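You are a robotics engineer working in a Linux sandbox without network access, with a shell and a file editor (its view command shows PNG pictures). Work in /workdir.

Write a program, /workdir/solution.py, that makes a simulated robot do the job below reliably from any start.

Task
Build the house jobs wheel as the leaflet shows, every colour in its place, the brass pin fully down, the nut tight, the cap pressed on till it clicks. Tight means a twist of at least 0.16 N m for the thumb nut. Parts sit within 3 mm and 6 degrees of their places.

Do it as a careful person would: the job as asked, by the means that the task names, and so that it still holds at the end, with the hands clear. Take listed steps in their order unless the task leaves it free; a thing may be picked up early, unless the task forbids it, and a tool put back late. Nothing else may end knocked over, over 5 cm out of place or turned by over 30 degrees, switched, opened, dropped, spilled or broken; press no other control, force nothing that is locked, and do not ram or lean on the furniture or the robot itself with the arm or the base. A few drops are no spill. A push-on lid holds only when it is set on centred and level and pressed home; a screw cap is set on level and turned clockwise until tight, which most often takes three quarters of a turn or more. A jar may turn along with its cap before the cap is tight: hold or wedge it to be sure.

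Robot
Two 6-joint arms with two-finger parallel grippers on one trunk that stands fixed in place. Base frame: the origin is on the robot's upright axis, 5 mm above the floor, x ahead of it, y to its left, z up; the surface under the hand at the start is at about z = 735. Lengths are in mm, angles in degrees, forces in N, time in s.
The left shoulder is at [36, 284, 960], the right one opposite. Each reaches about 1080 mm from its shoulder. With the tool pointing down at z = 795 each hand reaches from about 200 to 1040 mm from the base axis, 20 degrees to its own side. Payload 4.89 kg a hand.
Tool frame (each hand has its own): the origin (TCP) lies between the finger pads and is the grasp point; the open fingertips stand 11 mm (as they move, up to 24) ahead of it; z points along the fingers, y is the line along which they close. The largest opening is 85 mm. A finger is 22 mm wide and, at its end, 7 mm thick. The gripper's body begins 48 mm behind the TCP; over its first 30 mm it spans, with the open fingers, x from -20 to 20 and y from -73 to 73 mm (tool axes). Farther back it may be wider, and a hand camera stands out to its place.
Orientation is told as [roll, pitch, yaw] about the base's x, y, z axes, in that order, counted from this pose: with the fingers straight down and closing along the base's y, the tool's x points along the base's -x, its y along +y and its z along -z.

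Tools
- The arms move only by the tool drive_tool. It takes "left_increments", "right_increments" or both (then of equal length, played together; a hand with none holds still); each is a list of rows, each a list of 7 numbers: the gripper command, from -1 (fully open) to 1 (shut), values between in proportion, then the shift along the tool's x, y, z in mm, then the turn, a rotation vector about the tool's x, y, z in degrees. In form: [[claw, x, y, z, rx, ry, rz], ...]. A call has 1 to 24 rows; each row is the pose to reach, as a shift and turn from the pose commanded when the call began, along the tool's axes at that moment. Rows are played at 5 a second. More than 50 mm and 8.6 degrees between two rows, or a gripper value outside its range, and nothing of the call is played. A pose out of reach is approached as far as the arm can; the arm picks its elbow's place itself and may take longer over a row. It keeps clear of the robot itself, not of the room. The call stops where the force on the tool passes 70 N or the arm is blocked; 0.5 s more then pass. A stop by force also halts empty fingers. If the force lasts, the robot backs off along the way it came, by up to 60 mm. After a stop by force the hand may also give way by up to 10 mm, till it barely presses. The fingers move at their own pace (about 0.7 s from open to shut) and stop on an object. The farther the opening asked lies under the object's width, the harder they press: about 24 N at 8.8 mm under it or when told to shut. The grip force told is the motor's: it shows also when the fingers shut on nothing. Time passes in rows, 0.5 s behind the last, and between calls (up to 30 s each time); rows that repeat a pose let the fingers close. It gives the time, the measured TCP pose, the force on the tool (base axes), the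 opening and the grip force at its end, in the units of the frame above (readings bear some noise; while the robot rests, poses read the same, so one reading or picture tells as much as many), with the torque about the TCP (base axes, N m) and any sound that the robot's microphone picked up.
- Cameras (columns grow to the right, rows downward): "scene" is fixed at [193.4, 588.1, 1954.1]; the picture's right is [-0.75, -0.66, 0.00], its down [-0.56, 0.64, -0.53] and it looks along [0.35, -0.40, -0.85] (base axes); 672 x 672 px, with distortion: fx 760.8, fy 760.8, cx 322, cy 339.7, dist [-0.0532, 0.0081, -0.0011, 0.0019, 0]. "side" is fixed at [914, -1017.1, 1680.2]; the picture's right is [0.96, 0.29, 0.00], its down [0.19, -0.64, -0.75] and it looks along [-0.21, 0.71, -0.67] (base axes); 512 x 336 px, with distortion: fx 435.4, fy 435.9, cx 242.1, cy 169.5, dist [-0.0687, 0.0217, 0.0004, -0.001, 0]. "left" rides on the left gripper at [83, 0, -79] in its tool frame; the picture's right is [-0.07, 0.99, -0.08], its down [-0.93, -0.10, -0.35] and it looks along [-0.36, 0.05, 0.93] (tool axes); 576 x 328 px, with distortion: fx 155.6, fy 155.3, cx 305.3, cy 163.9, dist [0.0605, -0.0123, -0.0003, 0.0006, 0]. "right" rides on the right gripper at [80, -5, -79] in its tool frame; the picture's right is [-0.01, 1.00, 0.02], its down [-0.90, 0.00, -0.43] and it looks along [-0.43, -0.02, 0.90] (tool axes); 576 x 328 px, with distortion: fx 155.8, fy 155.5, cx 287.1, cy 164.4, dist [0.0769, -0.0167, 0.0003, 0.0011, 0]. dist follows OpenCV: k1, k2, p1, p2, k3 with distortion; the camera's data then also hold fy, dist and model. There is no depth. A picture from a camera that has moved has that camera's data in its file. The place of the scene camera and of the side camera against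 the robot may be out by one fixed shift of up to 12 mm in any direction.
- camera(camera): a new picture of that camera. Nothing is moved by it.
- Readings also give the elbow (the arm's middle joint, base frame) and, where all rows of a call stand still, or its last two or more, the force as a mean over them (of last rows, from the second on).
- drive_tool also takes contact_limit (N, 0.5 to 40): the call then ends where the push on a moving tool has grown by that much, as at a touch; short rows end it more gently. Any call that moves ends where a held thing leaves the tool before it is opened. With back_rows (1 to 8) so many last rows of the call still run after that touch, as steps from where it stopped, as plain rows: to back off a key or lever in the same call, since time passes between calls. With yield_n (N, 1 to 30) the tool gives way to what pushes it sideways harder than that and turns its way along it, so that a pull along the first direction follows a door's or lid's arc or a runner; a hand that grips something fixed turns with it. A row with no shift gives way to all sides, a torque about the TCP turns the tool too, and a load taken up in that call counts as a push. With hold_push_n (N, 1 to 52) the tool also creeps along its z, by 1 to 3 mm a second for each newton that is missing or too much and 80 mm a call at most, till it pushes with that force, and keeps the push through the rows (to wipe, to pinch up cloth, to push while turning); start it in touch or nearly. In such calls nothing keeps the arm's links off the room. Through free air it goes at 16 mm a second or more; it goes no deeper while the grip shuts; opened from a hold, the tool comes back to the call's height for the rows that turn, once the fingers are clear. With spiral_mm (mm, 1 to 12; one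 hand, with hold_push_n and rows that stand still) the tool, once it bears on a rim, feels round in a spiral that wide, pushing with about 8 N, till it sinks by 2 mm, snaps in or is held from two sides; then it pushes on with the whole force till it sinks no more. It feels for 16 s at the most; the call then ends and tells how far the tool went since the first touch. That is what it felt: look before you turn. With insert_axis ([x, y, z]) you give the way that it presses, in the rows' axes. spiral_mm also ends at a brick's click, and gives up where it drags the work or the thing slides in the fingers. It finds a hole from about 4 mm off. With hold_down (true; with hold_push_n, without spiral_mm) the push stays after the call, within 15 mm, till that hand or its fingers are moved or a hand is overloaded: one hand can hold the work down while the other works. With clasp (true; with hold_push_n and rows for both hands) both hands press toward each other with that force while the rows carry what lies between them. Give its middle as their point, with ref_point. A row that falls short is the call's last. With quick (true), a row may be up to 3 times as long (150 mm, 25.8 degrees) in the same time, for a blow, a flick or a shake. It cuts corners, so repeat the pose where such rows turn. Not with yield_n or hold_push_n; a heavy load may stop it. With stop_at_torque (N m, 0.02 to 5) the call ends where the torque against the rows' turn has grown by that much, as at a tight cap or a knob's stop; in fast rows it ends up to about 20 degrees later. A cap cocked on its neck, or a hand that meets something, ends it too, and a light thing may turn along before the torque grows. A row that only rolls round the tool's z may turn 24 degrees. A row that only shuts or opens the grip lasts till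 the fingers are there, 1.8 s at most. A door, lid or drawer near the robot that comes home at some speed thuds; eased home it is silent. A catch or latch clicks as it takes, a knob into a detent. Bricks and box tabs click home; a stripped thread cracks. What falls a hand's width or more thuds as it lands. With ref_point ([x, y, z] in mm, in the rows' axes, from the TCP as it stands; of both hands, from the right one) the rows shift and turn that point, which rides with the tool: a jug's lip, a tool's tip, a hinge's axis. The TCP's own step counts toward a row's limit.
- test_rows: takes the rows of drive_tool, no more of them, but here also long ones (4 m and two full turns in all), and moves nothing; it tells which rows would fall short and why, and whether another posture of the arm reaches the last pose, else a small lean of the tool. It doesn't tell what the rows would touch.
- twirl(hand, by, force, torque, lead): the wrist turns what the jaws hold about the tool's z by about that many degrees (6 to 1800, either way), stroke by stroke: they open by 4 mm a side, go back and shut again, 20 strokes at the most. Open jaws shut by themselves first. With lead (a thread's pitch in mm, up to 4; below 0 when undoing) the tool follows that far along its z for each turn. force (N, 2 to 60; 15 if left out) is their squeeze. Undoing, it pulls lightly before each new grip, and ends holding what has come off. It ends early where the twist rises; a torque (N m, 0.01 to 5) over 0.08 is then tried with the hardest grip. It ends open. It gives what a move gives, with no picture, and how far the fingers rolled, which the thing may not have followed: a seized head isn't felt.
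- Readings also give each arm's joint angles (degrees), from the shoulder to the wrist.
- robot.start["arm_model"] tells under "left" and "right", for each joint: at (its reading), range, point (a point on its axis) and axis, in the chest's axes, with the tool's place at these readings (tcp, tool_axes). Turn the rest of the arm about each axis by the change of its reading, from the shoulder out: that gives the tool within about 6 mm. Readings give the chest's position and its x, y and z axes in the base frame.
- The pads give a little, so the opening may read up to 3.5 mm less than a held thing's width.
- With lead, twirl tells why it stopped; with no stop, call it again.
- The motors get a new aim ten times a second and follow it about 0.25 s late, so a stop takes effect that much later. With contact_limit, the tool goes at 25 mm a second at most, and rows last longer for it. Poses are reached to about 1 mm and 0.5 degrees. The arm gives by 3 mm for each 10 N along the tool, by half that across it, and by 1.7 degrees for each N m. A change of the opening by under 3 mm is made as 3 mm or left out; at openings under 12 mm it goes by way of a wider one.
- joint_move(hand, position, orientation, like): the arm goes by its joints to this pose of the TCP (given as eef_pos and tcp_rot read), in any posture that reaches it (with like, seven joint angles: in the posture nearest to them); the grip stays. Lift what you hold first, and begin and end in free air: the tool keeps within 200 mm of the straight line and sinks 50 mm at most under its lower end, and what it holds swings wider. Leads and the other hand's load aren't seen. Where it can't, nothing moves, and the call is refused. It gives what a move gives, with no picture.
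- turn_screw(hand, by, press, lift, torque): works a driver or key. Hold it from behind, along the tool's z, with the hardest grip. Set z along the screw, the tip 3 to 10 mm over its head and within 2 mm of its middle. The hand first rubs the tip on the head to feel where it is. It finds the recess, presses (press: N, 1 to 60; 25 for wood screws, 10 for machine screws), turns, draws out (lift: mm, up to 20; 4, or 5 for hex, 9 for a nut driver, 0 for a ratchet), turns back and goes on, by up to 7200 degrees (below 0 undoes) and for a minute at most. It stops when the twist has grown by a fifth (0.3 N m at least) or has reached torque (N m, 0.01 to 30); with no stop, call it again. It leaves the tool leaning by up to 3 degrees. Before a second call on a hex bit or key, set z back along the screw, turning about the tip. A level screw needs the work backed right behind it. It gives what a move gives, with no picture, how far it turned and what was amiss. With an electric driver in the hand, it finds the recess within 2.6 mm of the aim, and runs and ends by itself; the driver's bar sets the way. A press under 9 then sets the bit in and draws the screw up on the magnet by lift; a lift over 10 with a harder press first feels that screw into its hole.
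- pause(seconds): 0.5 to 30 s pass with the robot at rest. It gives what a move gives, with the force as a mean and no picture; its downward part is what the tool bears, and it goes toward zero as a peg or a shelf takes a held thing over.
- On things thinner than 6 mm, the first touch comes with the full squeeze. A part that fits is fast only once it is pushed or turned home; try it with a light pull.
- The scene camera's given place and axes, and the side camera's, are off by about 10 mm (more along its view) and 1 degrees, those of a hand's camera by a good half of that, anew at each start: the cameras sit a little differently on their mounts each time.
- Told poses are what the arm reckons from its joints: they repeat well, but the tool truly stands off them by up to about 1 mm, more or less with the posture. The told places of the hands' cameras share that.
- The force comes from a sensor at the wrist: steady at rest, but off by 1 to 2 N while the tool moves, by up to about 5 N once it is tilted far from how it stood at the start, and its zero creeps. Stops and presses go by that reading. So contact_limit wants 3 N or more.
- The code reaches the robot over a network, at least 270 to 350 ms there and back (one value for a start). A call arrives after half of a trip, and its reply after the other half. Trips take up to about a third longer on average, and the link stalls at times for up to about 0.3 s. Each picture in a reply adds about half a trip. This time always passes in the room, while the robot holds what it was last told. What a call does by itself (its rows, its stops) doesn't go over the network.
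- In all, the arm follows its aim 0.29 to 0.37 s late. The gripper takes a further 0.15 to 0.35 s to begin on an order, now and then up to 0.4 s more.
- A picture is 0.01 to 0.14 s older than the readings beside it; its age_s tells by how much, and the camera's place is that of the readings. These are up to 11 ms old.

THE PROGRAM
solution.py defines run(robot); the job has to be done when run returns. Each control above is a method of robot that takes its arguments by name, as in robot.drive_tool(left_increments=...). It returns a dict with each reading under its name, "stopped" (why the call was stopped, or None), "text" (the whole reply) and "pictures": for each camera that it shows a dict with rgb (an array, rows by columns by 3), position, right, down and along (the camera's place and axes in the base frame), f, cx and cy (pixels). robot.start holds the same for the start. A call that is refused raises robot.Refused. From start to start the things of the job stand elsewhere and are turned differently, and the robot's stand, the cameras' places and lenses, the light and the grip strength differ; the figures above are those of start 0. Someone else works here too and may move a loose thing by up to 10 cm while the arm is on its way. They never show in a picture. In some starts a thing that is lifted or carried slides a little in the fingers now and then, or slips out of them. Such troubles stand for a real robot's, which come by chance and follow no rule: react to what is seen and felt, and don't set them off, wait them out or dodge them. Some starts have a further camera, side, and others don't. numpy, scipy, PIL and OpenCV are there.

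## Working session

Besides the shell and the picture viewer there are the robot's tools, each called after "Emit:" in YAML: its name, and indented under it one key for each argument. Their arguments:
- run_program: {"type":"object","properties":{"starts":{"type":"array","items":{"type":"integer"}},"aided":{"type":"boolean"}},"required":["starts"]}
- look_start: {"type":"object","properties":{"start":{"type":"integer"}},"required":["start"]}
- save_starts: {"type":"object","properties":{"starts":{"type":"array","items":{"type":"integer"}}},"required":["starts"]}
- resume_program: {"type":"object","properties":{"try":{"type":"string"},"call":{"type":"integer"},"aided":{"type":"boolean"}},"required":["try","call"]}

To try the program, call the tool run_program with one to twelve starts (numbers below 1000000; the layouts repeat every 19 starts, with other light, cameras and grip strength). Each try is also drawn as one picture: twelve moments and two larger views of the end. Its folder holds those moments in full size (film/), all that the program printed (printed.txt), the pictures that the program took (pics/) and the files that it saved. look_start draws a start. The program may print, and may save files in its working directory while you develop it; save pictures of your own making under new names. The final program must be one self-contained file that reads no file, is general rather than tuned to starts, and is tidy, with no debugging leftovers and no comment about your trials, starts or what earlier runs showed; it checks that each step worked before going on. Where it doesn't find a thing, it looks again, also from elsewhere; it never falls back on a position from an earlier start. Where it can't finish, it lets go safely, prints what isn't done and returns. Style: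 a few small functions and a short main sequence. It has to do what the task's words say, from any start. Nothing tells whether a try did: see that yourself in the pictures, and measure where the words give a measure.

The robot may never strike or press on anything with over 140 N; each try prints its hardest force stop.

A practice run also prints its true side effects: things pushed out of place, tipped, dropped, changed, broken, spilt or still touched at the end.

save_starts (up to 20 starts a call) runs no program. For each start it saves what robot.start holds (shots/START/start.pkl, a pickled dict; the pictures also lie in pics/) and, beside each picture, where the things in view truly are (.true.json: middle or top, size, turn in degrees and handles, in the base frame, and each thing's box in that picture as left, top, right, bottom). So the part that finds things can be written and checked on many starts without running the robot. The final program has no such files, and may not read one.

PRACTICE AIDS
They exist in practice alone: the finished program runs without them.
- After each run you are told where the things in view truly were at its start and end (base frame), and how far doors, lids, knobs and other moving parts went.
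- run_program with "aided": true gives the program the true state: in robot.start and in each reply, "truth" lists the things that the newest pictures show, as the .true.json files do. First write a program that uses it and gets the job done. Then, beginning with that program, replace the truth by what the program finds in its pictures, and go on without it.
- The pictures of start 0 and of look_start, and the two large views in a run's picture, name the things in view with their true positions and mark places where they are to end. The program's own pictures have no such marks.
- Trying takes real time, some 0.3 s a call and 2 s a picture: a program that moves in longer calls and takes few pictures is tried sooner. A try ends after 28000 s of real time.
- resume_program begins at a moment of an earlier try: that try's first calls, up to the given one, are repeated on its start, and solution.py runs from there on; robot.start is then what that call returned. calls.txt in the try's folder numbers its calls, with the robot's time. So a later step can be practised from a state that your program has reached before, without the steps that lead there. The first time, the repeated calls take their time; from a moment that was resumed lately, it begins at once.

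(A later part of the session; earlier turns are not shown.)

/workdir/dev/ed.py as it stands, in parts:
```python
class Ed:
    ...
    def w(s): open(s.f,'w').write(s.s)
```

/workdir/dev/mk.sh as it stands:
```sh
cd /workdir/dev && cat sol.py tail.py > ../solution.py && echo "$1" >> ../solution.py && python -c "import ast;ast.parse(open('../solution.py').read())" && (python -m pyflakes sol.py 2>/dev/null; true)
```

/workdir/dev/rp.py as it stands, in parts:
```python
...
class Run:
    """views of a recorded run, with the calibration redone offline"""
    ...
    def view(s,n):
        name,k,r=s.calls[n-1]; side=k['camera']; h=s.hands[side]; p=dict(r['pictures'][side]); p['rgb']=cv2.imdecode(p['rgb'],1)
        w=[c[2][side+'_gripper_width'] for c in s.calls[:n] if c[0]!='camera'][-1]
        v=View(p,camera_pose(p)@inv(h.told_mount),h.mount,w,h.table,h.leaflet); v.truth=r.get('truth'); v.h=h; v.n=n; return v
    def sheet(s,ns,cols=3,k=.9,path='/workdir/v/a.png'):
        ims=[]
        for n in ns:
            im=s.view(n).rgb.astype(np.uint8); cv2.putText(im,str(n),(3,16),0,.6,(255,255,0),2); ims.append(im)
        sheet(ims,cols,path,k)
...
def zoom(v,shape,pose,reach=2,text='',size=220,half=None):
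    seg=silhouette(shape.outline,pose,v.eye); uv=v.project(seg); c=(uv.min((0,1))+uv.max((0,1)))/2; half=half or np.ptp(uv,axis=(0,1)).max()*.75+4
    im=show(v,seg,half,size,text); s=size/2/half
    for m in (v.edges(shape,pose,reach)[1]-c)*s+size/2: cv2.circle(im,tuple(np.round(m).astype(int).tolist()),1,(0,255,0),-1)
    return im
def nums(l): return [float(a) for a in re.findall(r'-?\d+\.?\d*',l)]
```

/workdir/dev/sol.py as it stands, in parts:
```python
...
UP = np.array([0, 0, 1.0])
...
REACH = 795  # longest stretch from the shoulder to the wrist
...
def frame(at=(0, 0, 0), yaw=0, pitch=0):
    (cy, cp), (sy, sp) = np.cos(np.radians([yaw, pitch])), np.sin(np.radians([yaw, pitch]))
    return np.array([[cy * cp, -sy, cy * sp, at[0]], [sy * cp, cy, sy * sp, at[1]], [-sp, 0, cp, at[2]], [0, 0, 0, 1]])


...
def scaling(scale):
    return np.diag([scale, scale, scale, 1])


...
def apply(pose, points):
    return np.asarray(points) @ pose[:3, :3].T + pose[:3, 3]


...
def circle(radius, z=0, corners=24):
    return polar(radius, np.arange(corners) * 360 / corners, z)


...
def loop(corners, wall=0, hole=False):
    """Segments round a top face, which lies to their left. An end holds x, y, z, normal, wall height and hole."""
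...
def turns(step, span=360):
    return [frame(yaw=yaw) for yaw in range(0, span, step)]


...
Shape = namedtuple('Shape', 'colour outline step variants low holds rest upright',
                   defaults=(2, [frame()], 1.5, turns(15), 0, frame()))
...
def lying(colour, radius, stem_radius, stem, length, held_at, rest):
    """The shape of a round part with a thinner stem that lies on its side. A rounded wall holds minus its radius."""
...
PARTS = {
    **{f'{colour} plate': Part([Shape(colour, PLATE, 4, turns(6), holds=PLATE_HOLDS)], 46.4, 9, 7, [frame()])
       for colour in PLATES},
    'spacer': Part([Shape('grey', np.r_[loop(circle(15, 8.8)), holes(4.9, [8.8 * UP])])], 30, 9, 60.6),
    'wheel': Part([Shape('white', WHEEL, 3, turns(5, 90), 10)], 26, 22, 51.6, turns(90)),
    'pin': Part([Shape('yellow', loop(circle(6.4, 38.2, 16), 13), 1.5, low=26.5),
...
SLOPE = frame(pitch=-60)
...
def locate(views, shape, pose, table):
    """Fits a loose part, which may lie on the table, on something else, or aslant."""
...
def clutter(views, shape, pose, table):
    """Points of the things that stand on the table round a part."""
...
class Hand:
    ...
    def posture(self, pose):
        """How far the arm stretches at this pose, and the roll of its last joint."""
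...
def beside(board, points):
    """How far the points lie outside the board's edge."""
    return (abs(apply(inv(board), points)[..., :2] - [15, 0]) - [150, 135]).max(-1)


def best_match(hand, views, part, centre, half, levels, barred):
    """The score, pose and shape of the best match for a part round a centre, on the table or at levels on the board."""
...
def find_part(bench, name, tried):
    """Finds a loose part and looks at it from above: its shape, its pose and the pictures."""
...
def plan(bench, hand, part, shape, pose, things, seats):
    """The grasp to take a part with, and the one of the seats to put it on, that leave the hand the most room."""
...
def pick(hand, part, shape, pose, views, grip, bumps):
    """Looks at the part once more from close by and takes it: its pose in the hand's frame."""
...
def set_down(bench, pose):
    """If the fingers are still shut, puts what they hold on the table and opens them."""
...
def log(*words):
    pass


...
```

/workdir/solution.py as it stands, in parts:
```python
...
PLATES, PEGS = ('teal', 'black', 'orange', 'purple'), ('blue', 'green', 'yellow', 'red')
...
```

```bash
cd /workdir/dev; cat ed.py; cp sol.py sol_v6.py; cat > e60.py <<'E'
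from ed import Ed
e=Ed()
e.r('''def lying(colour, radius, stem_radius, stem, length, held_at, rest):
    """The shape of a round part with a thinner stem that lies on its side. A rounded wall holds minus its radius."""''',
'''def toppled(colour, radius, stem_radius, stem, length, held_at, rest):
    """The shapes of a round part with a stem, on its side and on its head. A rounded wall holds minus its radius."""''')
e.r('''    return Shape(colour, outline, 2, turns(12), 1.5, turns(180), rest, frame([-held_at, 0, radius], 0, 90))
''','''    return (Shape(colour, outline, 2, turns(12), 1.5, turns(180), rest, frame([-held_at, 0, radius], 0, 90)),
            Shape(colour, loop(circle(radius, length - stem), length - stem), upright=frame(length * UP, 0, 180)))
''')
e.r("lying('yellow'","*toppled('yellow'")
e.r("lying(colour, 9.8","*toppled(colour, 9.8")
e.r("part.shapes[-1].rest + 8","max(shape.rest for shape in part.shapes) + 8")
e.r("for yaw in (150, 180, 210)]","for yaw in range(120, 241, 30)]")
e.r('''        while self.posture(pose)[0] > REACH or (self.leaflet is not None and apply(
                inv(self.leaflet @ SLOPE) @ pose, [0 * UP, 200 * UP])[:, Z].min() < 110):''',
'''        sweep = 110 if self.opening else 150
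        while self.posture(pose)[0] > REACH or (self.leaflet is not None and apply(
                inv(self.leaflet @ SLOPE) @ pose, [0 * UP, 200 * UP])[:, Z].min() < sweep):''')
e.w()
E
python e60.py
cat > up_test.py <<'E'

# ======== test set-up: gently stand the pin and a peg on their heads
_fit_part = fit_part
def _relay(bench, name, k):
    shape, pose, views = find_part(bench, name, [])
    hand, part = bench.hand, PARTS[name]
    things = clutter(views, shape, pose, hand.table)
    spots = [pose[:2, 3] + d for d in np.r_[[[0, 0]], circle(20)[:, :2], circle(40)[:, :2]]]
    spot = max(spots, key=lambda s: min(45, norm(things[:, :2] - s, axis=1).min(initial=99)))
    things = things[beside(hand.board, things) > 3]
    real = bench.assembly
    bench.assembly = lambda floor: np.r_[real(floor), things]
    beds = [inv(hand.board) @ frame([*spot, hand.table], yaw) @ scaling(hand.scale) @ part.shapes[k].upright for yaw in range(0, 360, 30)]
    sh = shape._replace(holds=turns(180))
    if shape is part.shapes[0]:
        pose = frame(pose[:3, 3], 20) @ scaling(hand.scale)
    choice = plan(bench, hand, part, shape if shape is part.shapes[1] else sh, pose, things, beds)
    del bench.assembly
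    if choice:
        grip, seat = choice
        pick(hand, part, shape, pose, views, grip, [])
        set_down(bench, hand.board @ seat @ inv(shape.upright) @ grip)
        log('LAID', k)
def fit_part(bench, name, seat):
    if name in ('pin', 'blue peg', 'yellow peg'):
        log('=====', name)
        try:
            _relay(bench, name, 1)
            _relay(bench, name, 2)
        except Trouble as t: log('SETUP', t)
    _fit_part(bench, name, seat)
E
cat > t65.py <<'E'
from rp import *
import os
# replay each first look_over pair and compare the shapes' scores
for d in ['021_start59','019_start57','019_start60','019_start64','021_start65']:
    r=Run(d); name=None
    for l in r.log:
        if '=====' in l: name=l.split('===== ')[1]
        if ' seek ' in l and ('peg' in name or name=='pin'):
            x=nums(l); n=int(x[0]); views=[r.view(n-2),r.view(n)]; h=views[0].h; part=PARTS[name]
            if n>530: continue
            out=[]
            for s in part.shapes:
                near,g,_=best_match(h,views,part._replace(shapes=[s]),np.array(x[3:6]),180,(0,),[])
                p,sh=locate(views,s,g,h.table); out.append('%.2f/%.2f z%.0f d%.0f'%(near,sh,p[2,3]-h.table,norm(p[:2,3]-x[7:9])))
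            print(d,n,name,int(x[-1]),out)
E
OMP_NUM_THREADS=1 python t65.py
```

```text
class Ed:
    def __init__(s,f='/workdir/dev/sol.py'): s.f=f; s.s=open(f).read()
    def r(s,a,b):
        assert s.s.count(a)==1,(s.s.count(a),a); s.s=s.s.replace(a,b)
    def span(s,a,b,new):
        assert s.s.count(a)==1,(s.s.count(a),a); i=s.s.index(a); j=s.s.index(b,i+1); s.s=s.s[:i]+new+s.s[j:]
    def w(s): open(s.f,'w').write(s.s)
021_start59 204 pin 0 ['0.78/0.88 z0 d0', '0.48/0.00 z0 d176', '0.52/0.00 z0 d177']
021_start59 247 pin 1 ['0.56/0.00 z0 d152', '0.74/0.96 z0 d0', '0.77/0.62 z0 d1']
021_start59 291 pin 1 ['0.55/0.00 z0 d151', '0.66/0.96 z0 d0', '0.70/0.54 z0 d1']
021_start59 425 blue peg 0 ['0.77/1.00 z0 d0', '0.36/0.21 z0 d6', '0.46/1.00 z11 d0']
021_start59 429 blue peg 0 ['0.78/1.00 z0 d0', '0.36/0.17 z0 d6', '0.46/1.00 z12 d0']
021_start59 433 blue peg 0 ['0.77/1.00 z0 d0', '0.37/0.29 z0 d6', '0.45/1.00 z12 d0']
021_start59 458 red peg 0 ['0.80/1.00 z0 d0', '0.39/0.21 z0 d7', '0.57/1.00 z11 d0']
021_start59 482 yellow peg 0 ['0.76/0.96 z0 d0', '0.38/0.21 z0 d5', '0.53/0.96 z12 d0']
021_start59 505 green peg 0 ['0.74/1.00 z0 d0', '0.35/0.29 z0 d7', '0.46/1.00 z12 d0']
021_start59 511 green peg 0 ['0.59/0.25 z0 d0', '0.47/0.42 z0 d9', '0.81/1.00 z0 d7']
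021_start59 515 green peg 0 ['0.58/0.25 z0 d0', '0.46/0.38 z0 d9', '0.81/0.96 z0 d7']
021_start59 519 green peg 0 ['0.59/0.21 z0 d0', '0.51/0.40 z0 d10', '0.80/0.92 z0 d7']
021_start59 523 green peg 0 ['0.58/0.29 z0 d0', '0.45/0.29 z0 d8', '0.81/1.00 z0 d6']
021_start59 527 green peg 0 ['0.56/0.38 z0 d0', '0.45/0.33 z0 d9', '0.81/0.92 z0 d7']
019_start57 213 pin 0 ['0.77/0.88 z0 d0', '0.30/0.08 z0 d10', '0.41/0.92 z23 d0']
019_start57 354 blue peg 0 ['0.79/1.00 z0 d0', '0.40/0.21 z4 d5', '0.57/1.00 z11 d0']
019_start57 378 red peg 0 ['0.79/1.00 z0 d0', '0.34/0.04 z0 d7', '0.47/1.00 z11 d0']
019_start57 401 yellow peg 0 ['0.79/1.00 z0 d0', '0.35/0.21 z0 d7', '0.50/1.00 z11 d0']
019_start57 425 green peg 0 ['0.78/1.00 z0 d0', '0.36/0.12 z0 d7', '0.47/0.25 z8 d2']
019_start60 203 pin 0 ['0.76/0.94 z0 d0', '0.40/0.21 z0 d26', '0.40/0.92 z24 d0']
019_start60 342 blue peg 0 ['0.76/1.00 z0 d0', '0.33/0.29 z0 d6', '0.43/0.17 z7 d2']
019_start60 365 red peg 0 ['0.78/1.00 z0 d0', '0.36/0.29 z0 d14', '0.44/1.00 z12 d0']
019_start60 388 yellow peg 0 ['0.72/1.00 z0 d0', '0.33/0.12 z0 d6', '0.48/1.00 z12 d0']
019_start60 411 green peg 0 ['0.74/1.00 z0 d0', '0.36/0.21 z0 d7', '0.45/0.17 z8 d2']
019_start64 238 pin 0 ['0.72/0.94 z0 d0', '0.25/0.04 z4 d12', '0.38/0.00 z9 d8']
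019_start64 371 blue peg 0 ['0.73/1.00 z0 d0', '0.34/0.29 z0 d8', '0.50/1.00 z12 d0']
019_start64 394 red peg 0 ['0.72/1.00 z0 d0', '0.33/0.29 z0 d15', '0.43/0.21 z0 d6']
019_start64 417 yellow peg 0 ['0.59/1.00 z0 d0', '0.30/0.21 z6 d4', '0.51/0.92 z12 d0']
019_start64 440 green peg 0 ['0.69/1.00 z0 d0', '0.35/0.29 z4 d6', '0.46/1.00 z12 d0']
021_start65 209 pin 0 ['0.81/0.94 z0 d0', '0.34/0.08 z0 d13', '0.42/0.92 z23 d0']
021_start65 253 pin 1 ['0.29/0.19 z5 d19', '0.73/0.88 z0 d0', '0.68/0.88 z3 d2']
021_start65 297 pin 1 ['0.27/0.19 z0 d14', '0.69/0.92 z0 d0', '0.72/0.54 z0 d2']
021_start65 419 blue peg 0 ['0.76/1.00 z0 d0', '0.38/0.29 z0 d6', '0.47/0.21 z7 d2']
021_start65 463 blue peg 1 ['0.40/0.08 z0 d6', '0.73/0.96 z0 d0', '0.55/0.33 z0 d1']
021_start65 507 blue peg 1 ['0.36/0.21 z0 d6', '0.76/0.79 z0 d0', '0.52/0.46 z0 d2']
```

```bash
cd /workdir/dev; cat > e61.py <<'E'
from ed import Ed
e=Ed()
e.r('''def toppled(colour, radius, stem_radius, stem, length, held_at, rest):
    """The shapes of a round part with a stem, on its side and on its head. A rounded wall holds minus its radius."""''','''def lying(colour, radius, stem_radius, stem, length, held_at, rest):
    """The shape of a round part with a thinner stem that lies on its side. A rounded wall holds minus its radius."""''')
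e.r('''    return (Shape(colour, outline, 2, turns(12), 1.5, turns(180), rest, frame([-held_at, 0, radius], 0, 90)),
            Shape(colour, loop(circle(radius, length - stem), length - stem), upright=frame(length * UP, 0, 180)))
''','''    return Shape(colour, outline, 2, turns(12), 1.5, turns(180), rest, frame([-held_at, 0, radius], 0, 90))
''')
e.r("*toppled('yellow'","lying('yellow'")
e.r('''*toppled(colour, 9.8, 4.5, 12, 34, 23, 4)], 20, 33, 12, force=25) for colour in PEGS},''',
'''lying(colour, 9.8, 4.5, 12, 34, 23, 4),
                              Shape(colour, loop(circle(9.8, 22), 22), low=3, upright=frame(34 * UP, 0, 180))],
                             20, 33, 12, force=25) for colour in PEGS},''')
e.w()
E
python e61.py; sed -i "s/('pin', 'blue peg', 'yellow peg')/('blue peg', 'yellow peg')/" up_test.py; sh mk.sh; cat up_test.py >> ../solution.py
```

```text
(no output)
```

Emit:
run_program:
  starts: [68,69,70,71,73,75,91,81]
  aided: true

```text
start 68: the program ran to its end; ended at 1290 s after 610 calls; force stops 0; side effects: none; picture: runs/022_start68/film.png
truly, at the start (base frame, mm): jobs board middle [690.0, 27.0, 782.0], turned -107.0 degrees; alarms plate middle [865.0, 273.0, 747.0], turned -90.0 degrees; bins plate middle [757.0, 307.0, 747.0], turned 89.0 degrees; hob plate middle [508.0, 297.0, 747.0], turned 124.0 degrees; dishes plate middle [665.0, 298.0, 747.0], turned 83.0 degrees; spacer middle [916.0, -356.0, 747.0], turned -141.0 degrees; rota wheel middle [741.0, -271.0, 754.0], turned -57.0 degrees; washer middle [660.0, -423.0, 745.0], turned -178.0 degrees; room peg middle [792.0, -391.0, 760.0], turned -145.0 degrees; room peg middle [486.0, -150.0, 760.0], turned 159.0 degrees; room peg middle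 [495.0, -292.0, 760.0], turned 48.0 degrees; room peg middle [617.0, -157.0, 760.0], turned 71.0 degrees; stop pin middle [668.0, -427.0, 768.0], turned -145.0 degrees; thumb nut middle [504.0, -456.0, 750.0], turned -139.0 degrees; end cap middle [946.0, -303.0, 750.0], turned 52.0 degrees; peg holder middle [588.0, -328.0, 766.0], turned -96.0 degrees
truly, at the end (base frame, mm): jobs board middle [690.0, 27.0, 782.0], turned -107.0 degrees; alarms plate middle [769.0, 4.0, 762.0], turned -106.0 degrees; bins plate middle [646.0, -63.0, 762.0], turned 163.0 degrees; hob plate middle [580.0, 59.0, 762.0], turned 74.0 degrees; dishes plate middle [703.0, 126.0, 762.0], turned -17.0 degrees; spacer middle [675.0, 32.0, 762.0], turned -111.0 degrees; rota wheel middle [675.0, 32.0, 779.0], turned -17.0 degrees; washer middle [675.0, 32.0, 793.0], turned -136.0 degrees; room peg middle [733.0, 15.0, 781.0], turned -104.0 degrees; room peg middle [658.0, -25.0, 781.0], turned 173.0 degrees; room peg middle [618.0, 49.0, 781.0], turned 18.0 degrees; room peg middle [693.0, 90.0, 781.0], turned 86.0 degrees; stop pin middle [693.0, -2.0, 769.0], turned 179.0 degrees; thumb nut middle [675.0, 32.0, 804.0], turned -72.0 degrees; end cap middle [675.0, 32.0, 821.0], turned 97.0 degrees; peg holder middle [588.0, -328.0, 766.0], turned -96.0 degrees
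real 1333 clock 1290.0 troubles 0 drops 0 spirals 1 snap 1

start 69: the program ran to its end; ended at 1408 s after 664 calls; force stops 0; side effects: none; picture: runs/022_start69/film.png
truly, at the start (base frame, mm): jobs board middle [662.0, 106.0, 768.0], turned -111.0 degrees; dishes plate middle [892.0, 454.0, 735.0], turned -132.0 degrees; bins plate middle [511.0, 403.0, 735.0], turned 8.0 degrees; hob plate middle [777.0, 378.0, 735.0], turned -106.0 degrees; alarms plate middle [679.0, 345.0, 735.0], turned -107.0 degrees; spacer middle [911.0, -252.0, 735.0], turned 113.0 degrees; rota wheel middle [725.0, -213.0, 742.0], turned -90.0 degrees; washer middle [461.0, -150.0, 734.0], turned -104.0 degrees; room peg middle [585.0, -407.0, 748.0], turned -179.0 degrees; room peg middle [712.0, -395.0, 748.0], turned -130.0 degrees; room peg middle [417.0, -167.0, 748.0], turned 106.0 degrees; room peg middle [434.0, -123.0, 748.0], turned 11.0 degrees; stop pin middle [588.0, -347.0, 750.0], turned -55.0 degrees; thumb nut middle [871.0, -305.0, 738.0], turned -116.0 degrees; end cap middle [757.0, -349.0, 738.0], turned 158.0 degrees; peg holder middle [528.0, -162.0, 740.0], turned -83.0 degrees
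truly, at the end (base frame, mm): jobs board middle [662.0, 106.0, 768.0], turned -111.0 degrees; dishes plate middle [733.0, 79.0, 749.0], turned -111.0 degrees; bins plate middle [617.0, 27.0, 749.0], turned 159.0 degrees; hob plate middle [565.0, 143.0, 749.0], turned 69.0 degrees; alarms plate middle [680.0, 195.0, 749.0], turned -21.0 degrees; spacer middle [649.0, 111.0, 749.0], turned 153.0 degrees; rota wheel middle [649.0, 111.0, 764.0], turned -20.0 degrees; washer middle [649.0, 111.0, 778.0], turned -50.0 degrees; room peg middle [700.0, 92.0, 766.0], turned 9.0 degrees; room peg middle [630.0, 60.0, 767.0], turned -90.0 degrees; room peg middle [598.0, 130.0, 767.0], turned 97.0 degrees; room peg middle [668.0, 163.0, 766.0], turned 24.0 degrees; stop pin middle [663.0, 79.0, 756.0], turned -22.0 degrees; thumb nut middle [648.0, 111.0, 787.0], turned 75.0 degrees; end cap middle [648.0, 111.0, 803.0], turned -162.0 degrees; peg holder middle [528.0, -162.0, 740.0], turned -83.0 degrees
real 1435 clock 1407.4 troubles 2 drops 0 spirals 1 snap 1

start 70: the program ran to its end; ended at 1741 s after 769 calls; force stops 0; side effects: none; picture: runs/022_start70/film.png
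truly, at the start (base frame, mm): 
truly, at the end (base frame, mm): 
Not done: green peg, yellow peg (the yellow peg was not found).
real 1681 clock 1740.4 troubles 1 drops 1 spirals 0 snap 1

start 71: the program ran to its end; ended at 1748 s after 845 calls; force stops 0; side effects: none; picture: runs/022_start71/film.png
truly, at the start (base frame, mm): jobs board middle [638.0, 42.0, 773.0], turned -87.0 degrees; alarms plate middle [351.0, 267.0, 738.0], turned 84.0 degrees; bins plate middle [791.0, 325.0, 738.0], turned -91.0 degrees; hob plate middle [697.0, 321.0, 738.0], turned 85.0 degrees; dishes plate middle [535.0, 292.0, 738.0], turned 84.0 degrees; spacer middle [389.0, -229.0, 738.0], turned 7.0 degrees; rota wheel middle [721.0, -230.0, 745.0], turned 2.0 degrees; washer middle [824.0, -344.0, 735.0], turned 91.0 degrees; room peg middle [642.0, -426.0, 751.0], turned -107.0 degrees; room peg middle [436.0, -178.0, 751.0], turned 88.0 degrees; room peg middle [724.0, -383.0, 751.0], turned 62.0 degrees; room peg middle [477.0, -395.0, 751.0], turned 144.0 degrees; stop pin middle [810.0, -472.0, 753.0], turned -133.0 degrees; thumb nut middle [480.0, -223.0, 740.0], turned -5.0 degrees; end cap middle [875.0, -249.0, 741.0], turned -95.0 degrees; peg holder middle [575.0, -254.0, 742.0], turned 86.0 degrees
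truly, at the end (base frame, mm): jobs board middle [638.0, 42.0, 773.0], turned -87.0 degrees; alarms plate middle [720.0, 48.0, 753.0], turned -87.0 degrees; bins plate middle [628.0, -57.0, 753.0], turned -177.0 degrees; hob plate middle [524.0, 35.0, 753.0], turned 94.0 degrees; dishes plate middle [616.0, 140.0, 753.0], turned 4.0 degrees; spacer middle [622.0, 42.0, 753.0], turned 27.0 degrees; rota wheel middle [622.0, 41.0, 769.0], turned 4.0 degrees; washer middle [622.0, 41.0, 784.0], turned 124.0 degrees; room peg middle [682.0, 45.0, 772.0], turned 143.0 degrees; room peg middle [627.0, -19.0, 771.0], turned 123.0 degrees; room peg middle [563.0, 37.0, 772.0], turned -102.0 degrees; room peg middle [619.0, 101.0, 771.0], turned -149.0 degrees; stop pin middle [651.0, 16.0, 759.0], turned -145.0 degrees; thumb nut middle [622.0, 41.0, 794.0], turned -51.0 degrees; end cap middle [622.0, 41.0, 811.0], turned -42.0 degrees; peg holder middle [575.0, -254.0, 742.0], turned 86.0 degrees
real 1762 clock 1748.4 troubles 1 drops 1 spirals 0 snap 1

start 73: the program ran to its end; ended at 1560 s after 747 calls; force stops 0; side effects: none; picture: runs/022_start73/film.png
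truly, at the start (base frame, mm): jobs board middle [757.0, 41.0, 770.0], turned -88.0 degrees; dishes plate middle [968.0, 440.0, 738.0], turned 29.0 degrees; bins plate middle [621.0, 356.0, 738.0], turned -86.0 degrees; hob plate middle [774.0, 453.0, 738.0], turned -82.0 degrees; alarms plate middle [470.0, 198.0, 738.0], turned -101.0 degrees; spacer middle [1047.0, -236.0, 738.0], turned 5.0 degrees; rota wheel middle [824.0, -217.0, 744.0], turned -70.0 degrees; washer middle [888.0, -355.0, 736.0], turned -130.0 degrees; room peg middle [598.0, -394.0, 750.0], turned -25.0 degrees; room peg middle [579.0, -136.0, 750.0], turned -70.0 degrees; room peg middle [602.0, -261.0, 750.0], turned 127.0 degrees; room peg middle [810.0, -326.0, 750.0], turned 173.0 degrees; stop pin middle [824.0, -398.0, 752.0], turned -151.0 degrees; thumb nut middle [559.0, -342.0, 740.0], turned -179.0 degrees; end cap middle [1028.0, -185.0, 741.0], turned 94.0 degrees; peg holder middle [678.0, -242.0, 742.0], turned -84.0 degrees
truly, at the end (base frame, mm): jobs board middle [757.0, 41.0, 770.0], turned -88.0 degrees; dishes plate middle [833.0, 43.0, 752.0], turned -88.0 degrees; bins plate middle [745.0, -50.0, 752.0], turned -179.0 degrees; hob plate middle [652.0, 38.0, 752.0], turned 92.0 degrees; alarms plate middle [740.0, 131.0, 752.0], turned 2.0 degrees; spacer middle [743.0, 41.0, 752.0], turned 21.0 degrees; rota wheel middle [743.0, 41.0, 767.0], turned -90.0 degrees; washer middle [743.0, 41.0, 780.0], turned -103.0 degrees; room peg middle [798.0, 41.0, 769.0], turned 169.0 degrees; room peg middle [743.0, -14.0, 769.0], turned -86.0 degrees; room peg middle [688.0, 41.0, 769.0], turned 74.0 degrees; room peg middle [743.0, 96.0, 769.0], turned -141.0 degrees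; stop pin middle [768.0, 16.0, 758.0], turned -166.0 degrees; thumb nut middle [742.0, 41.0, 790.0], turned 41.0 degrees; end cap middle [742.0, 41.0, 806.0], turned 65.0 degrees; peg holder middle [678.0, -242.0, 742.0], turned -84.0 degrees
real 1518 clock 1560.0 troubles 1 drops 0 spirals 0 snap 1

start 75: the program ran to its end; ended at 1352 s after 660 calls; force stops 0; side effects: none; picture: runs/022_start75/film.png
truly, at the start (base frame, mm): jobs board middle [634.0, 95.0, 780.0], turned -101.0 degrees; dishes plate middle [697.0, 340.0, 749.0], turned -87.0 degrees; bins plate middle [421.0, 357.0, 749.0], turned 64.0 degrees; hob plate middle [545.0, 388.0, 749.0], turned 96.0 degrees; alarms plate middle [776.0, 367.0, 749.0], turned 80.0 degrees; spacer middle [741.0, -353.0, 749.0], turned -178.0 degrees; rota wheel middle [713.0, -205.0, 755.0], turned -72.0 degrees; washer middle [620.0, -348.0, 747.0], turned -135.0 degrees; room peg middle [392.0, -113.0, 761.0], turned 69.0 degrees; room peg middle [453.0, -276.0, 761.0], turned -78.0 degrees; room peg middle [595.0, -292.0, 761.0], turned -65.0 degrees; room peg middle [481.0, -166.0, 761.0], turned -43.0 degrees; stop pin middle [393.0, -2.0, 763.0], turned 118.0 degrees; thumb nut middle [622.0, -393.0, 752.0], turned 173.0 degrees; end cap middle [791.0, -274.0, 752.0], turned -134.0 degrees; peg holder middle [540.0, -213.0, 754.0], turned -91.0 degrees
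truly, at the end (base frame, mm): jobs board middle [633.0, 95.0, 780.0], turned -100.0 degrees; dishes plate middle [704.0, 82.0, 762.0], turned -100.0 degrees; bins plate middle [604.0, 12.0, 762.0], turned 170.0 degrees; hob plate middle [535.0, 113.0, 762.0], turned 80.0 degrees; alarms plate middle [635.0, 181.0, 762.0], turned -10.0 degrees; spacer middle [620.0, 98.0, 762.0], turned -140.0 degrees; rota wheel middle [619.0, 98.0, 777.0], turned -10.0 degrees; washer middle [619.0, 97.0, 789.0], turned -56.0 degrees; room peg middle [671.0, 88.0, 779.0], turned -41.0 degrees; room peg middle [610.0, 46.0, 779.0], turned -43.0 degrees; room peg middle [569.0, 107.0, 779.0], turned -42.0 degrees; room peg middle [629.0, 149.0, 779.0], turned -22.0 degrees; stop pin middle [638.0, 69.0, 768.0], turned 33.0 degrees; thumb nut middle [620.0, 97.0, 799.0], turned -83.0 degrees; end cap middle [620.0, 97.0, 813.0], turned -99.0 degrees; peg holder middle [540.0, -213.0, 754.0], turned -91.0 degrees
real 1480 clock 1351.5 troubles 1 drops 1 spirals 2 snap 1

start 91: the program ran to its end; ended at 1331 s after 620 calls; force stops 0; side effects: none; picture: runs/022_start91/film.png
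truly, at the start (base frame, mm): jobs board middle [561.0, -2.0, 777.0], turned -87.0 degrees; alarms plate middle [474.0, 236.0, 743.0], turned -166.0 degrees; bins plate middle [781.0, 212.0, 743.0], turned 94.0 degrees; hob plate middle [668.0, 239.0, 743.0], turned 69.0 degrees; dishes plate middle [923.0, 316.0, 743.0], turned 106.0 degrees; spacer middle [760.0, -524.0, 743.0], turned 145.0 degrees; rota wheel middle [765.0, -320.0, 750.0], turned -72.0 degrees; washer middle [952.0, -364.0, 741.0], turned -41.0 degrees; room peg middle [770.0, -455.0, 756.0], turned -1.0 degrees; room peg middle [493.0, -341.0, 756.0], turned 0.0 degrees; room peg middle [835.0, -22.0, 756.0], turned -74.0 degrees; room peg middle [624.0, -204.0, 749.0], turned 142.0 degrees; stop pin middle [505.0, -297.0, 758.0], turned 139.0 degrees; thumb nut middle [887.0, -492.0, 745.0], turned -45.0 degrees; end cap middle [757.0, -107.0, 746.0], turned 95.0 degrees; peg holder middle [587.0, -347.0, 748.0], turned -79.0 degrees
truly, at the end (base frame, mm): jobs board middle [560.0, -2.0, 777.0], turned -87.0 degrees; alarms plate middle [641.0, 2.0, 757.0], turned -87.0 degrees; bins plate middle [549.0, -98.0, 757.0], turned -177.0 degrees; hob plate middle [450.0, -7.0, 757.0], turned 93.0 degrees; dishes plate middle [540.0, 92.0, 757.0], turned 3.0 degrees; rota wheel middle [545.0, -2.0, 774.0], turned 3.0 degrees; washer middle [545.0, -2.0, 788.0], turned -84.0 degrees; room peg middle [603.0, 0.0, 776.0], turned -66.0 degrees; room peg middle [548.0, -60.0, 776.0], turned 45.0 degrees; room peg middle [487.0, -5.0, 776.0], turned -105.0 degrees; room peg middle [542.0, 56.0, 776.0], turned 11.0 degrees; stop pin middle [573.0, -27.0, 764.0], turned 106.0 degrees; thumb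 nut middle [545.0, -2.0, 798.0], turned 176.0 degrees; end cap middle [545.0, -2.0, 814.0], turned 111.0 degrees; peg holder middle [587.0, -347.0, 748.0], turned -79.0 degrees
real 1425 clock 1330.6 troubles 0 drops 0 spirals 1 snap 1

start 81: the program ran to its end; ended at 1583 s after 771 calls; force stops 0; side effects: none; picture: runs/022_start81/film.png
truly, at the start (base frame, mm): jobs board middle [654.0, 72.0, 772.0], turned -95.0 degrees; alarms plate middle [881.0, 326.0, 737.0], turned 6.0 degrees; bins plate middle [425.0, 414.0, 737.0], turned 53.0 degrees; hob plate middle [608.0, 356.0, 737.0], turned -86.0 degrees; dishes plate middle [693.0, 332.0, 737.0], turned -101.0 degrees; spacer middle [437.0, -363.0, 737.0], turned -22.0 degrees; rota wheel middle [739.0, -193.0, 744.0], turned -81.0 degrees; washer middle [690.0, -411.0, 735.0], turned 50.0 degrees; room peg middle [412.0, -184.0, 750.0], turned -46.0 degrees; room peg middle [726.0, -361.0, 750.0], turned -30.0 degrees; room peg middle [501.0, -296.0, 750.0], turned -102.0 degrees; room peg middle [608.0, -180.0, 750.0], turned 171.0 degrees; stop pin middle [531.0, -225.0, 752.0], turned -91.0 degrees; thumb nut middle [659.0, -309.0, 740.0], turned 75.0 degrees; end cap middle [935.0, -218.0, 740.0], turned 28.0 degrees; peg holder middle [563.0, -235.0, 742.0], turned -91.0 degrees
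truly, at the end (base frame, mm): jobs board middle [654.0, 72.0, 772.0], turned -94.0 degrees; alarms plate middle [736.0, 66.0, 752.0], turned -94.0 degrees; bins plate middle [631.0, -24.0, 752.0], turned 175.0 degrees; hob plate middle [540.0, 81.0, 752.0], turned 85.0 degrees; dishes plate middle [645.0, 171.0, 752.0], turned -4.0 degrees; spacer middle [639.0, 74.0, 752.0], turned 19.0 degrees; rota wheel middle [638.0, 74.0, 768.0], turned -94.0 degrees; washer middle [638.0, 74.0, 783.0], turned 91.0 degrees; room peg middle [698.0, 70.0, 771.0], turned 149.0 degrees; room peg middle [635.0, 15.0, 771.0], turned 11.0 degrees; room peg middle [580.0, 78.0, 771.0], turned 2.0 degrees; room peg middle [643.0, 133.0, 771.0], turned -133.0 degrees; stop pin middle [663.0, 45.0, 759.0], turned -140.0 degrees; thumb nut middle [638.0, 74.0, 793.0], turned -116.0 degrees; end cap middle [638.0, 74.0, 810.0], turned -39.0 degrees; peg holder middle [563.0, -235.0, 742.0], turned -91.0 degrees
real 1540 clock 1582.6 troubles 1 drops 0 spirals 0 snap 1
```

```bash
cd /workdir; awk '/===== yellow peg/{f=1} f' runs/022_start70/log.txt | cut -c1-170 | head -70; for s in 68 69 70 71 73 75 91 81; do echo $s $(grep -E "LAID|SETUP|TROUBLE" runs/022_start$s/log.txt | cut -c1-4,11-50| tr '\n' ';'); done
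```

```text
 572  1240 ===== yellow peg
 577  1253 locate 0.00 0.83 -0.04 7.16 0.83
 577  1253 seek yellow peg 0.55 [ 758.   -530.    741.41] 0.62 [ 757.81 -529.05  741.41] 0.83 0
 577  1253 plan 58.47 1.31 (20.00 -35.00 -80.03)
 579  1258 locate 0.00 0.54 -2.64 3.08 0.79
 586  1276     > r contac=4 [757.5, -546.2, 764.2] F [0.5, 0.6, 0.5] Tz 0.19 w 20.00 stopped in row 7: CONTACT
 587  1278 LAID 1
 621  1337 locate 0.00 0.58 -1.82 13.86 0.83
 621  1337 seek yellow peg 0.45 [ 754.   -532.    741.41] 0.53 [ 750.01 -532.83  741.41] 0.58 2
 626  1349 locate 0.00 0.00 -0.47 1.56 0.00
 626  1349 seek yellow peg 0.34 [526.   634.   741.45] 0.37 [611.36 785.26 741.45] 0.00 1
 631  1362 locate 0.00 0.62 -1.37 1.48 0.62
 631  1362 seek yellow peg 0.32 [ 752.   -518.    741.41] 0.33 [ 750.95 -520.94  741.41] 0.62 1
 631  1362 plan 112.27 12.45 (112.36 -30.00 -80.03)
 633  1369 locate 0.00 0.46 -0.15 0.98 0.42
 633  1369 SETUP the part has moved
 633  1369 ===== yellow peg
 637  1381 locate 0.00 0.58 -1.32 15.82 0.75
 637  1381 seek yellow peg 0.45 [ 754.   -532.    741.41] 0.52 [ 750.2  -533.5   741.41] 0.58 2
 642  1393 locate 0.00 0.00 -1.07 1.39 0.00
 642  1393 seek yellow peg 0.34 [526.   634.   741.45] 0.39 [611.94 787.77 741.45] 0.00 1
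 647  1405 locate 0.00 0.58 0.66 1.47 0.58
 647  1405 seek yellow peg 0.32 [ 752.   -518.    741.41] 0.33 [ 750.95 -520.73  741.41] 0.58 1
 652  1420 seek yellow peg 0.27 [828.   622.   741.45] 0.29 [892.   696.   741.45] 0 1
 656  1430 seek yellow peg 0.27 [698.   632.   741.45] 0.24 [732.   758.   741.45] 0 1
 660  1439 seek yellow peg 0.27 [708.   644.   741.45] 0.25 [744.   770.   741.45] 0 1
 693  1503 locate 10.73 0.00 10.65 1.43 0.00
 693  1503 seek yellow peg 0.49 [582.37  28.24 753.48] 0.49 [732.76   0.75 752.14] 0.00 1
 697  1519 locate 22.94 0.35 22.82 0.39 0.35
 697  1519 seek yellow peg 0.46 [592.37  60.24 753.48] 0.47 [717.6   -1.14 764.35] 0.35 1
 701  1536 locate 19.93 0.46 19.90 0.21 0.46
 701  1536 seek yellow peg 0.45 [610.37  12.24 763.51] 0.45 [711.25  18.52 761.34] 0.46 1
 705  1551 locate 18.96 0.28 19.08 0.96 0.28
 705  1551 seek yellow peg 0.45 [582.37  12.24 753.48] 0.47 [716.36  17.76 760.36] 0.28 1
 709  1567 locate 6.30 0.42 7.14 0.52 0.33
 709  1567 seek yellow peg 0.44 [584.37  42.24 753.48] 0.46 [731.39   2.31 747.71] 0.42 1
 713  1582 locate 32.43 0.42 32.88 2.09 0.42
 713  1582 seek yellow peg 0.44 [586.37  88.24 763.51] 0.45 [709.37  -3.09 773.83] 0.42 1
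 746  1646 locate 14.73 0.21 14.51 0.37 0.25
 746  1646 seek yellow peg 0.49 [616.37   0.24 753.48] 0.45 [615.81  14.41 756.18] 0.21 1
 750  1662 locate 11.10 0.00 11.04 0.74 0.00
 750  1662 seek yellow peg 0.48 [582.37  36.24 753.48] 0.52 [724.23  -0.14 752.55] 0.00 1
 754  1679 locate 13.63 0.21 13.64 0.11 0.21
 754  1679 seek yellow peg 0.47 [594.37  68.24 753.48] 0.48 [617.39  45.48 755.07] 0.21 1
 758  1695 locate 15.60 0.00 13.69 0.50 0.00
 758  1695 seek yellow peg 0.46 [592.37 -29.76 753.48] 0.45 [727.5   19.86 757.04] 0.00 1
 762  1713 locate 14.16 0.33 14.62 1.49 0.33
 762  1713 seek yellow peg 0.46 [612.37  14.24 763.51] 0.47 [619.93  41.   755.6 ] 0.33 1
 767  1734 locate 0.00 0.50 -0.24 17.45 0.58
 767  1734 seek yellow peg 0.46 [ 754.   -532.    741.41] 0.53 [ 750.57 -531.29  741.41] 0.50 2
68 339 LAID 1; 383 LAID 2; 520 LAID 1; 559 SETUP the fingers met something;
69 78 TROUBLE the fingers met something; 355 LAID 1; 398 LAID 2; 490 LAID 1; 535 LAID 2; 579 TROUBLE stopped in row 12 (right hand):;
70 121 TROUBLE stopped in row 19 (left hand): ; 407 LAID 1; 451 LAID 2; 587 LAID 1; 633 SETUP the part has moved;
71 82 TROUBLE stopped in row 5 (left hand): t; 393 LAID 1; 436 LAID 2; 615 LAID 1; 658 LAID 2;
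73 124 TROUBLE the part is not in the hand; 382 LAID 1; 425 LAID 2; 560 LAID 1; 604 LAID 2;
75 131 TROUBLE the part is not in the hand; 387 LAID 1; 424 SETUP the fingers met something; 486 LAID 1; 529 LAID 2;
91 346 LAID 1; 390 LAID 2; 528 LAID 1;
81 81 TROUBLE the part is not in the hand; 380 LAID 1; 423 LAID 2; 558 LAID 1; 602 LAID 2;
```

```bash
cd /workdir/dev; cat > t66.py <<'E'
from rp import *
r=Run('022_start70'); part=PARTS['yellow peg']; ims=[]
for n,spot in ((577,[758,-530,741]),(621,[754,-532,741]),(767,[754,-532,741])):
    views=[r.view(n-2),r.view(n)]; h=views[0].h; print(h.scale,views[0].grey)
    for s in part.shapes:
        near,g,_=best_match(h,views,part._replace(shapes=[s]),np.array(spot),180,(0,),[])
        p,sh=locate(views,s,g,h.table)
        ims+=[zoom(v,s,p,2,'%d %.2f/%.2f'%(n,near,sh),240,26) for v in views]
sheet(ims,6,'/workdir/v/a.png',1)
r.sheet([577,579,621,633],2,1.2,'/workdir/v/b.png')
E
OMP_NUM_THREADS=1 python t66.py
```

```text
1.0005 [103.12  96.33  95.  ]
1.0005 [113.29 105.93 104.46]
1.0005 [116.98 108.97 108.01]
```

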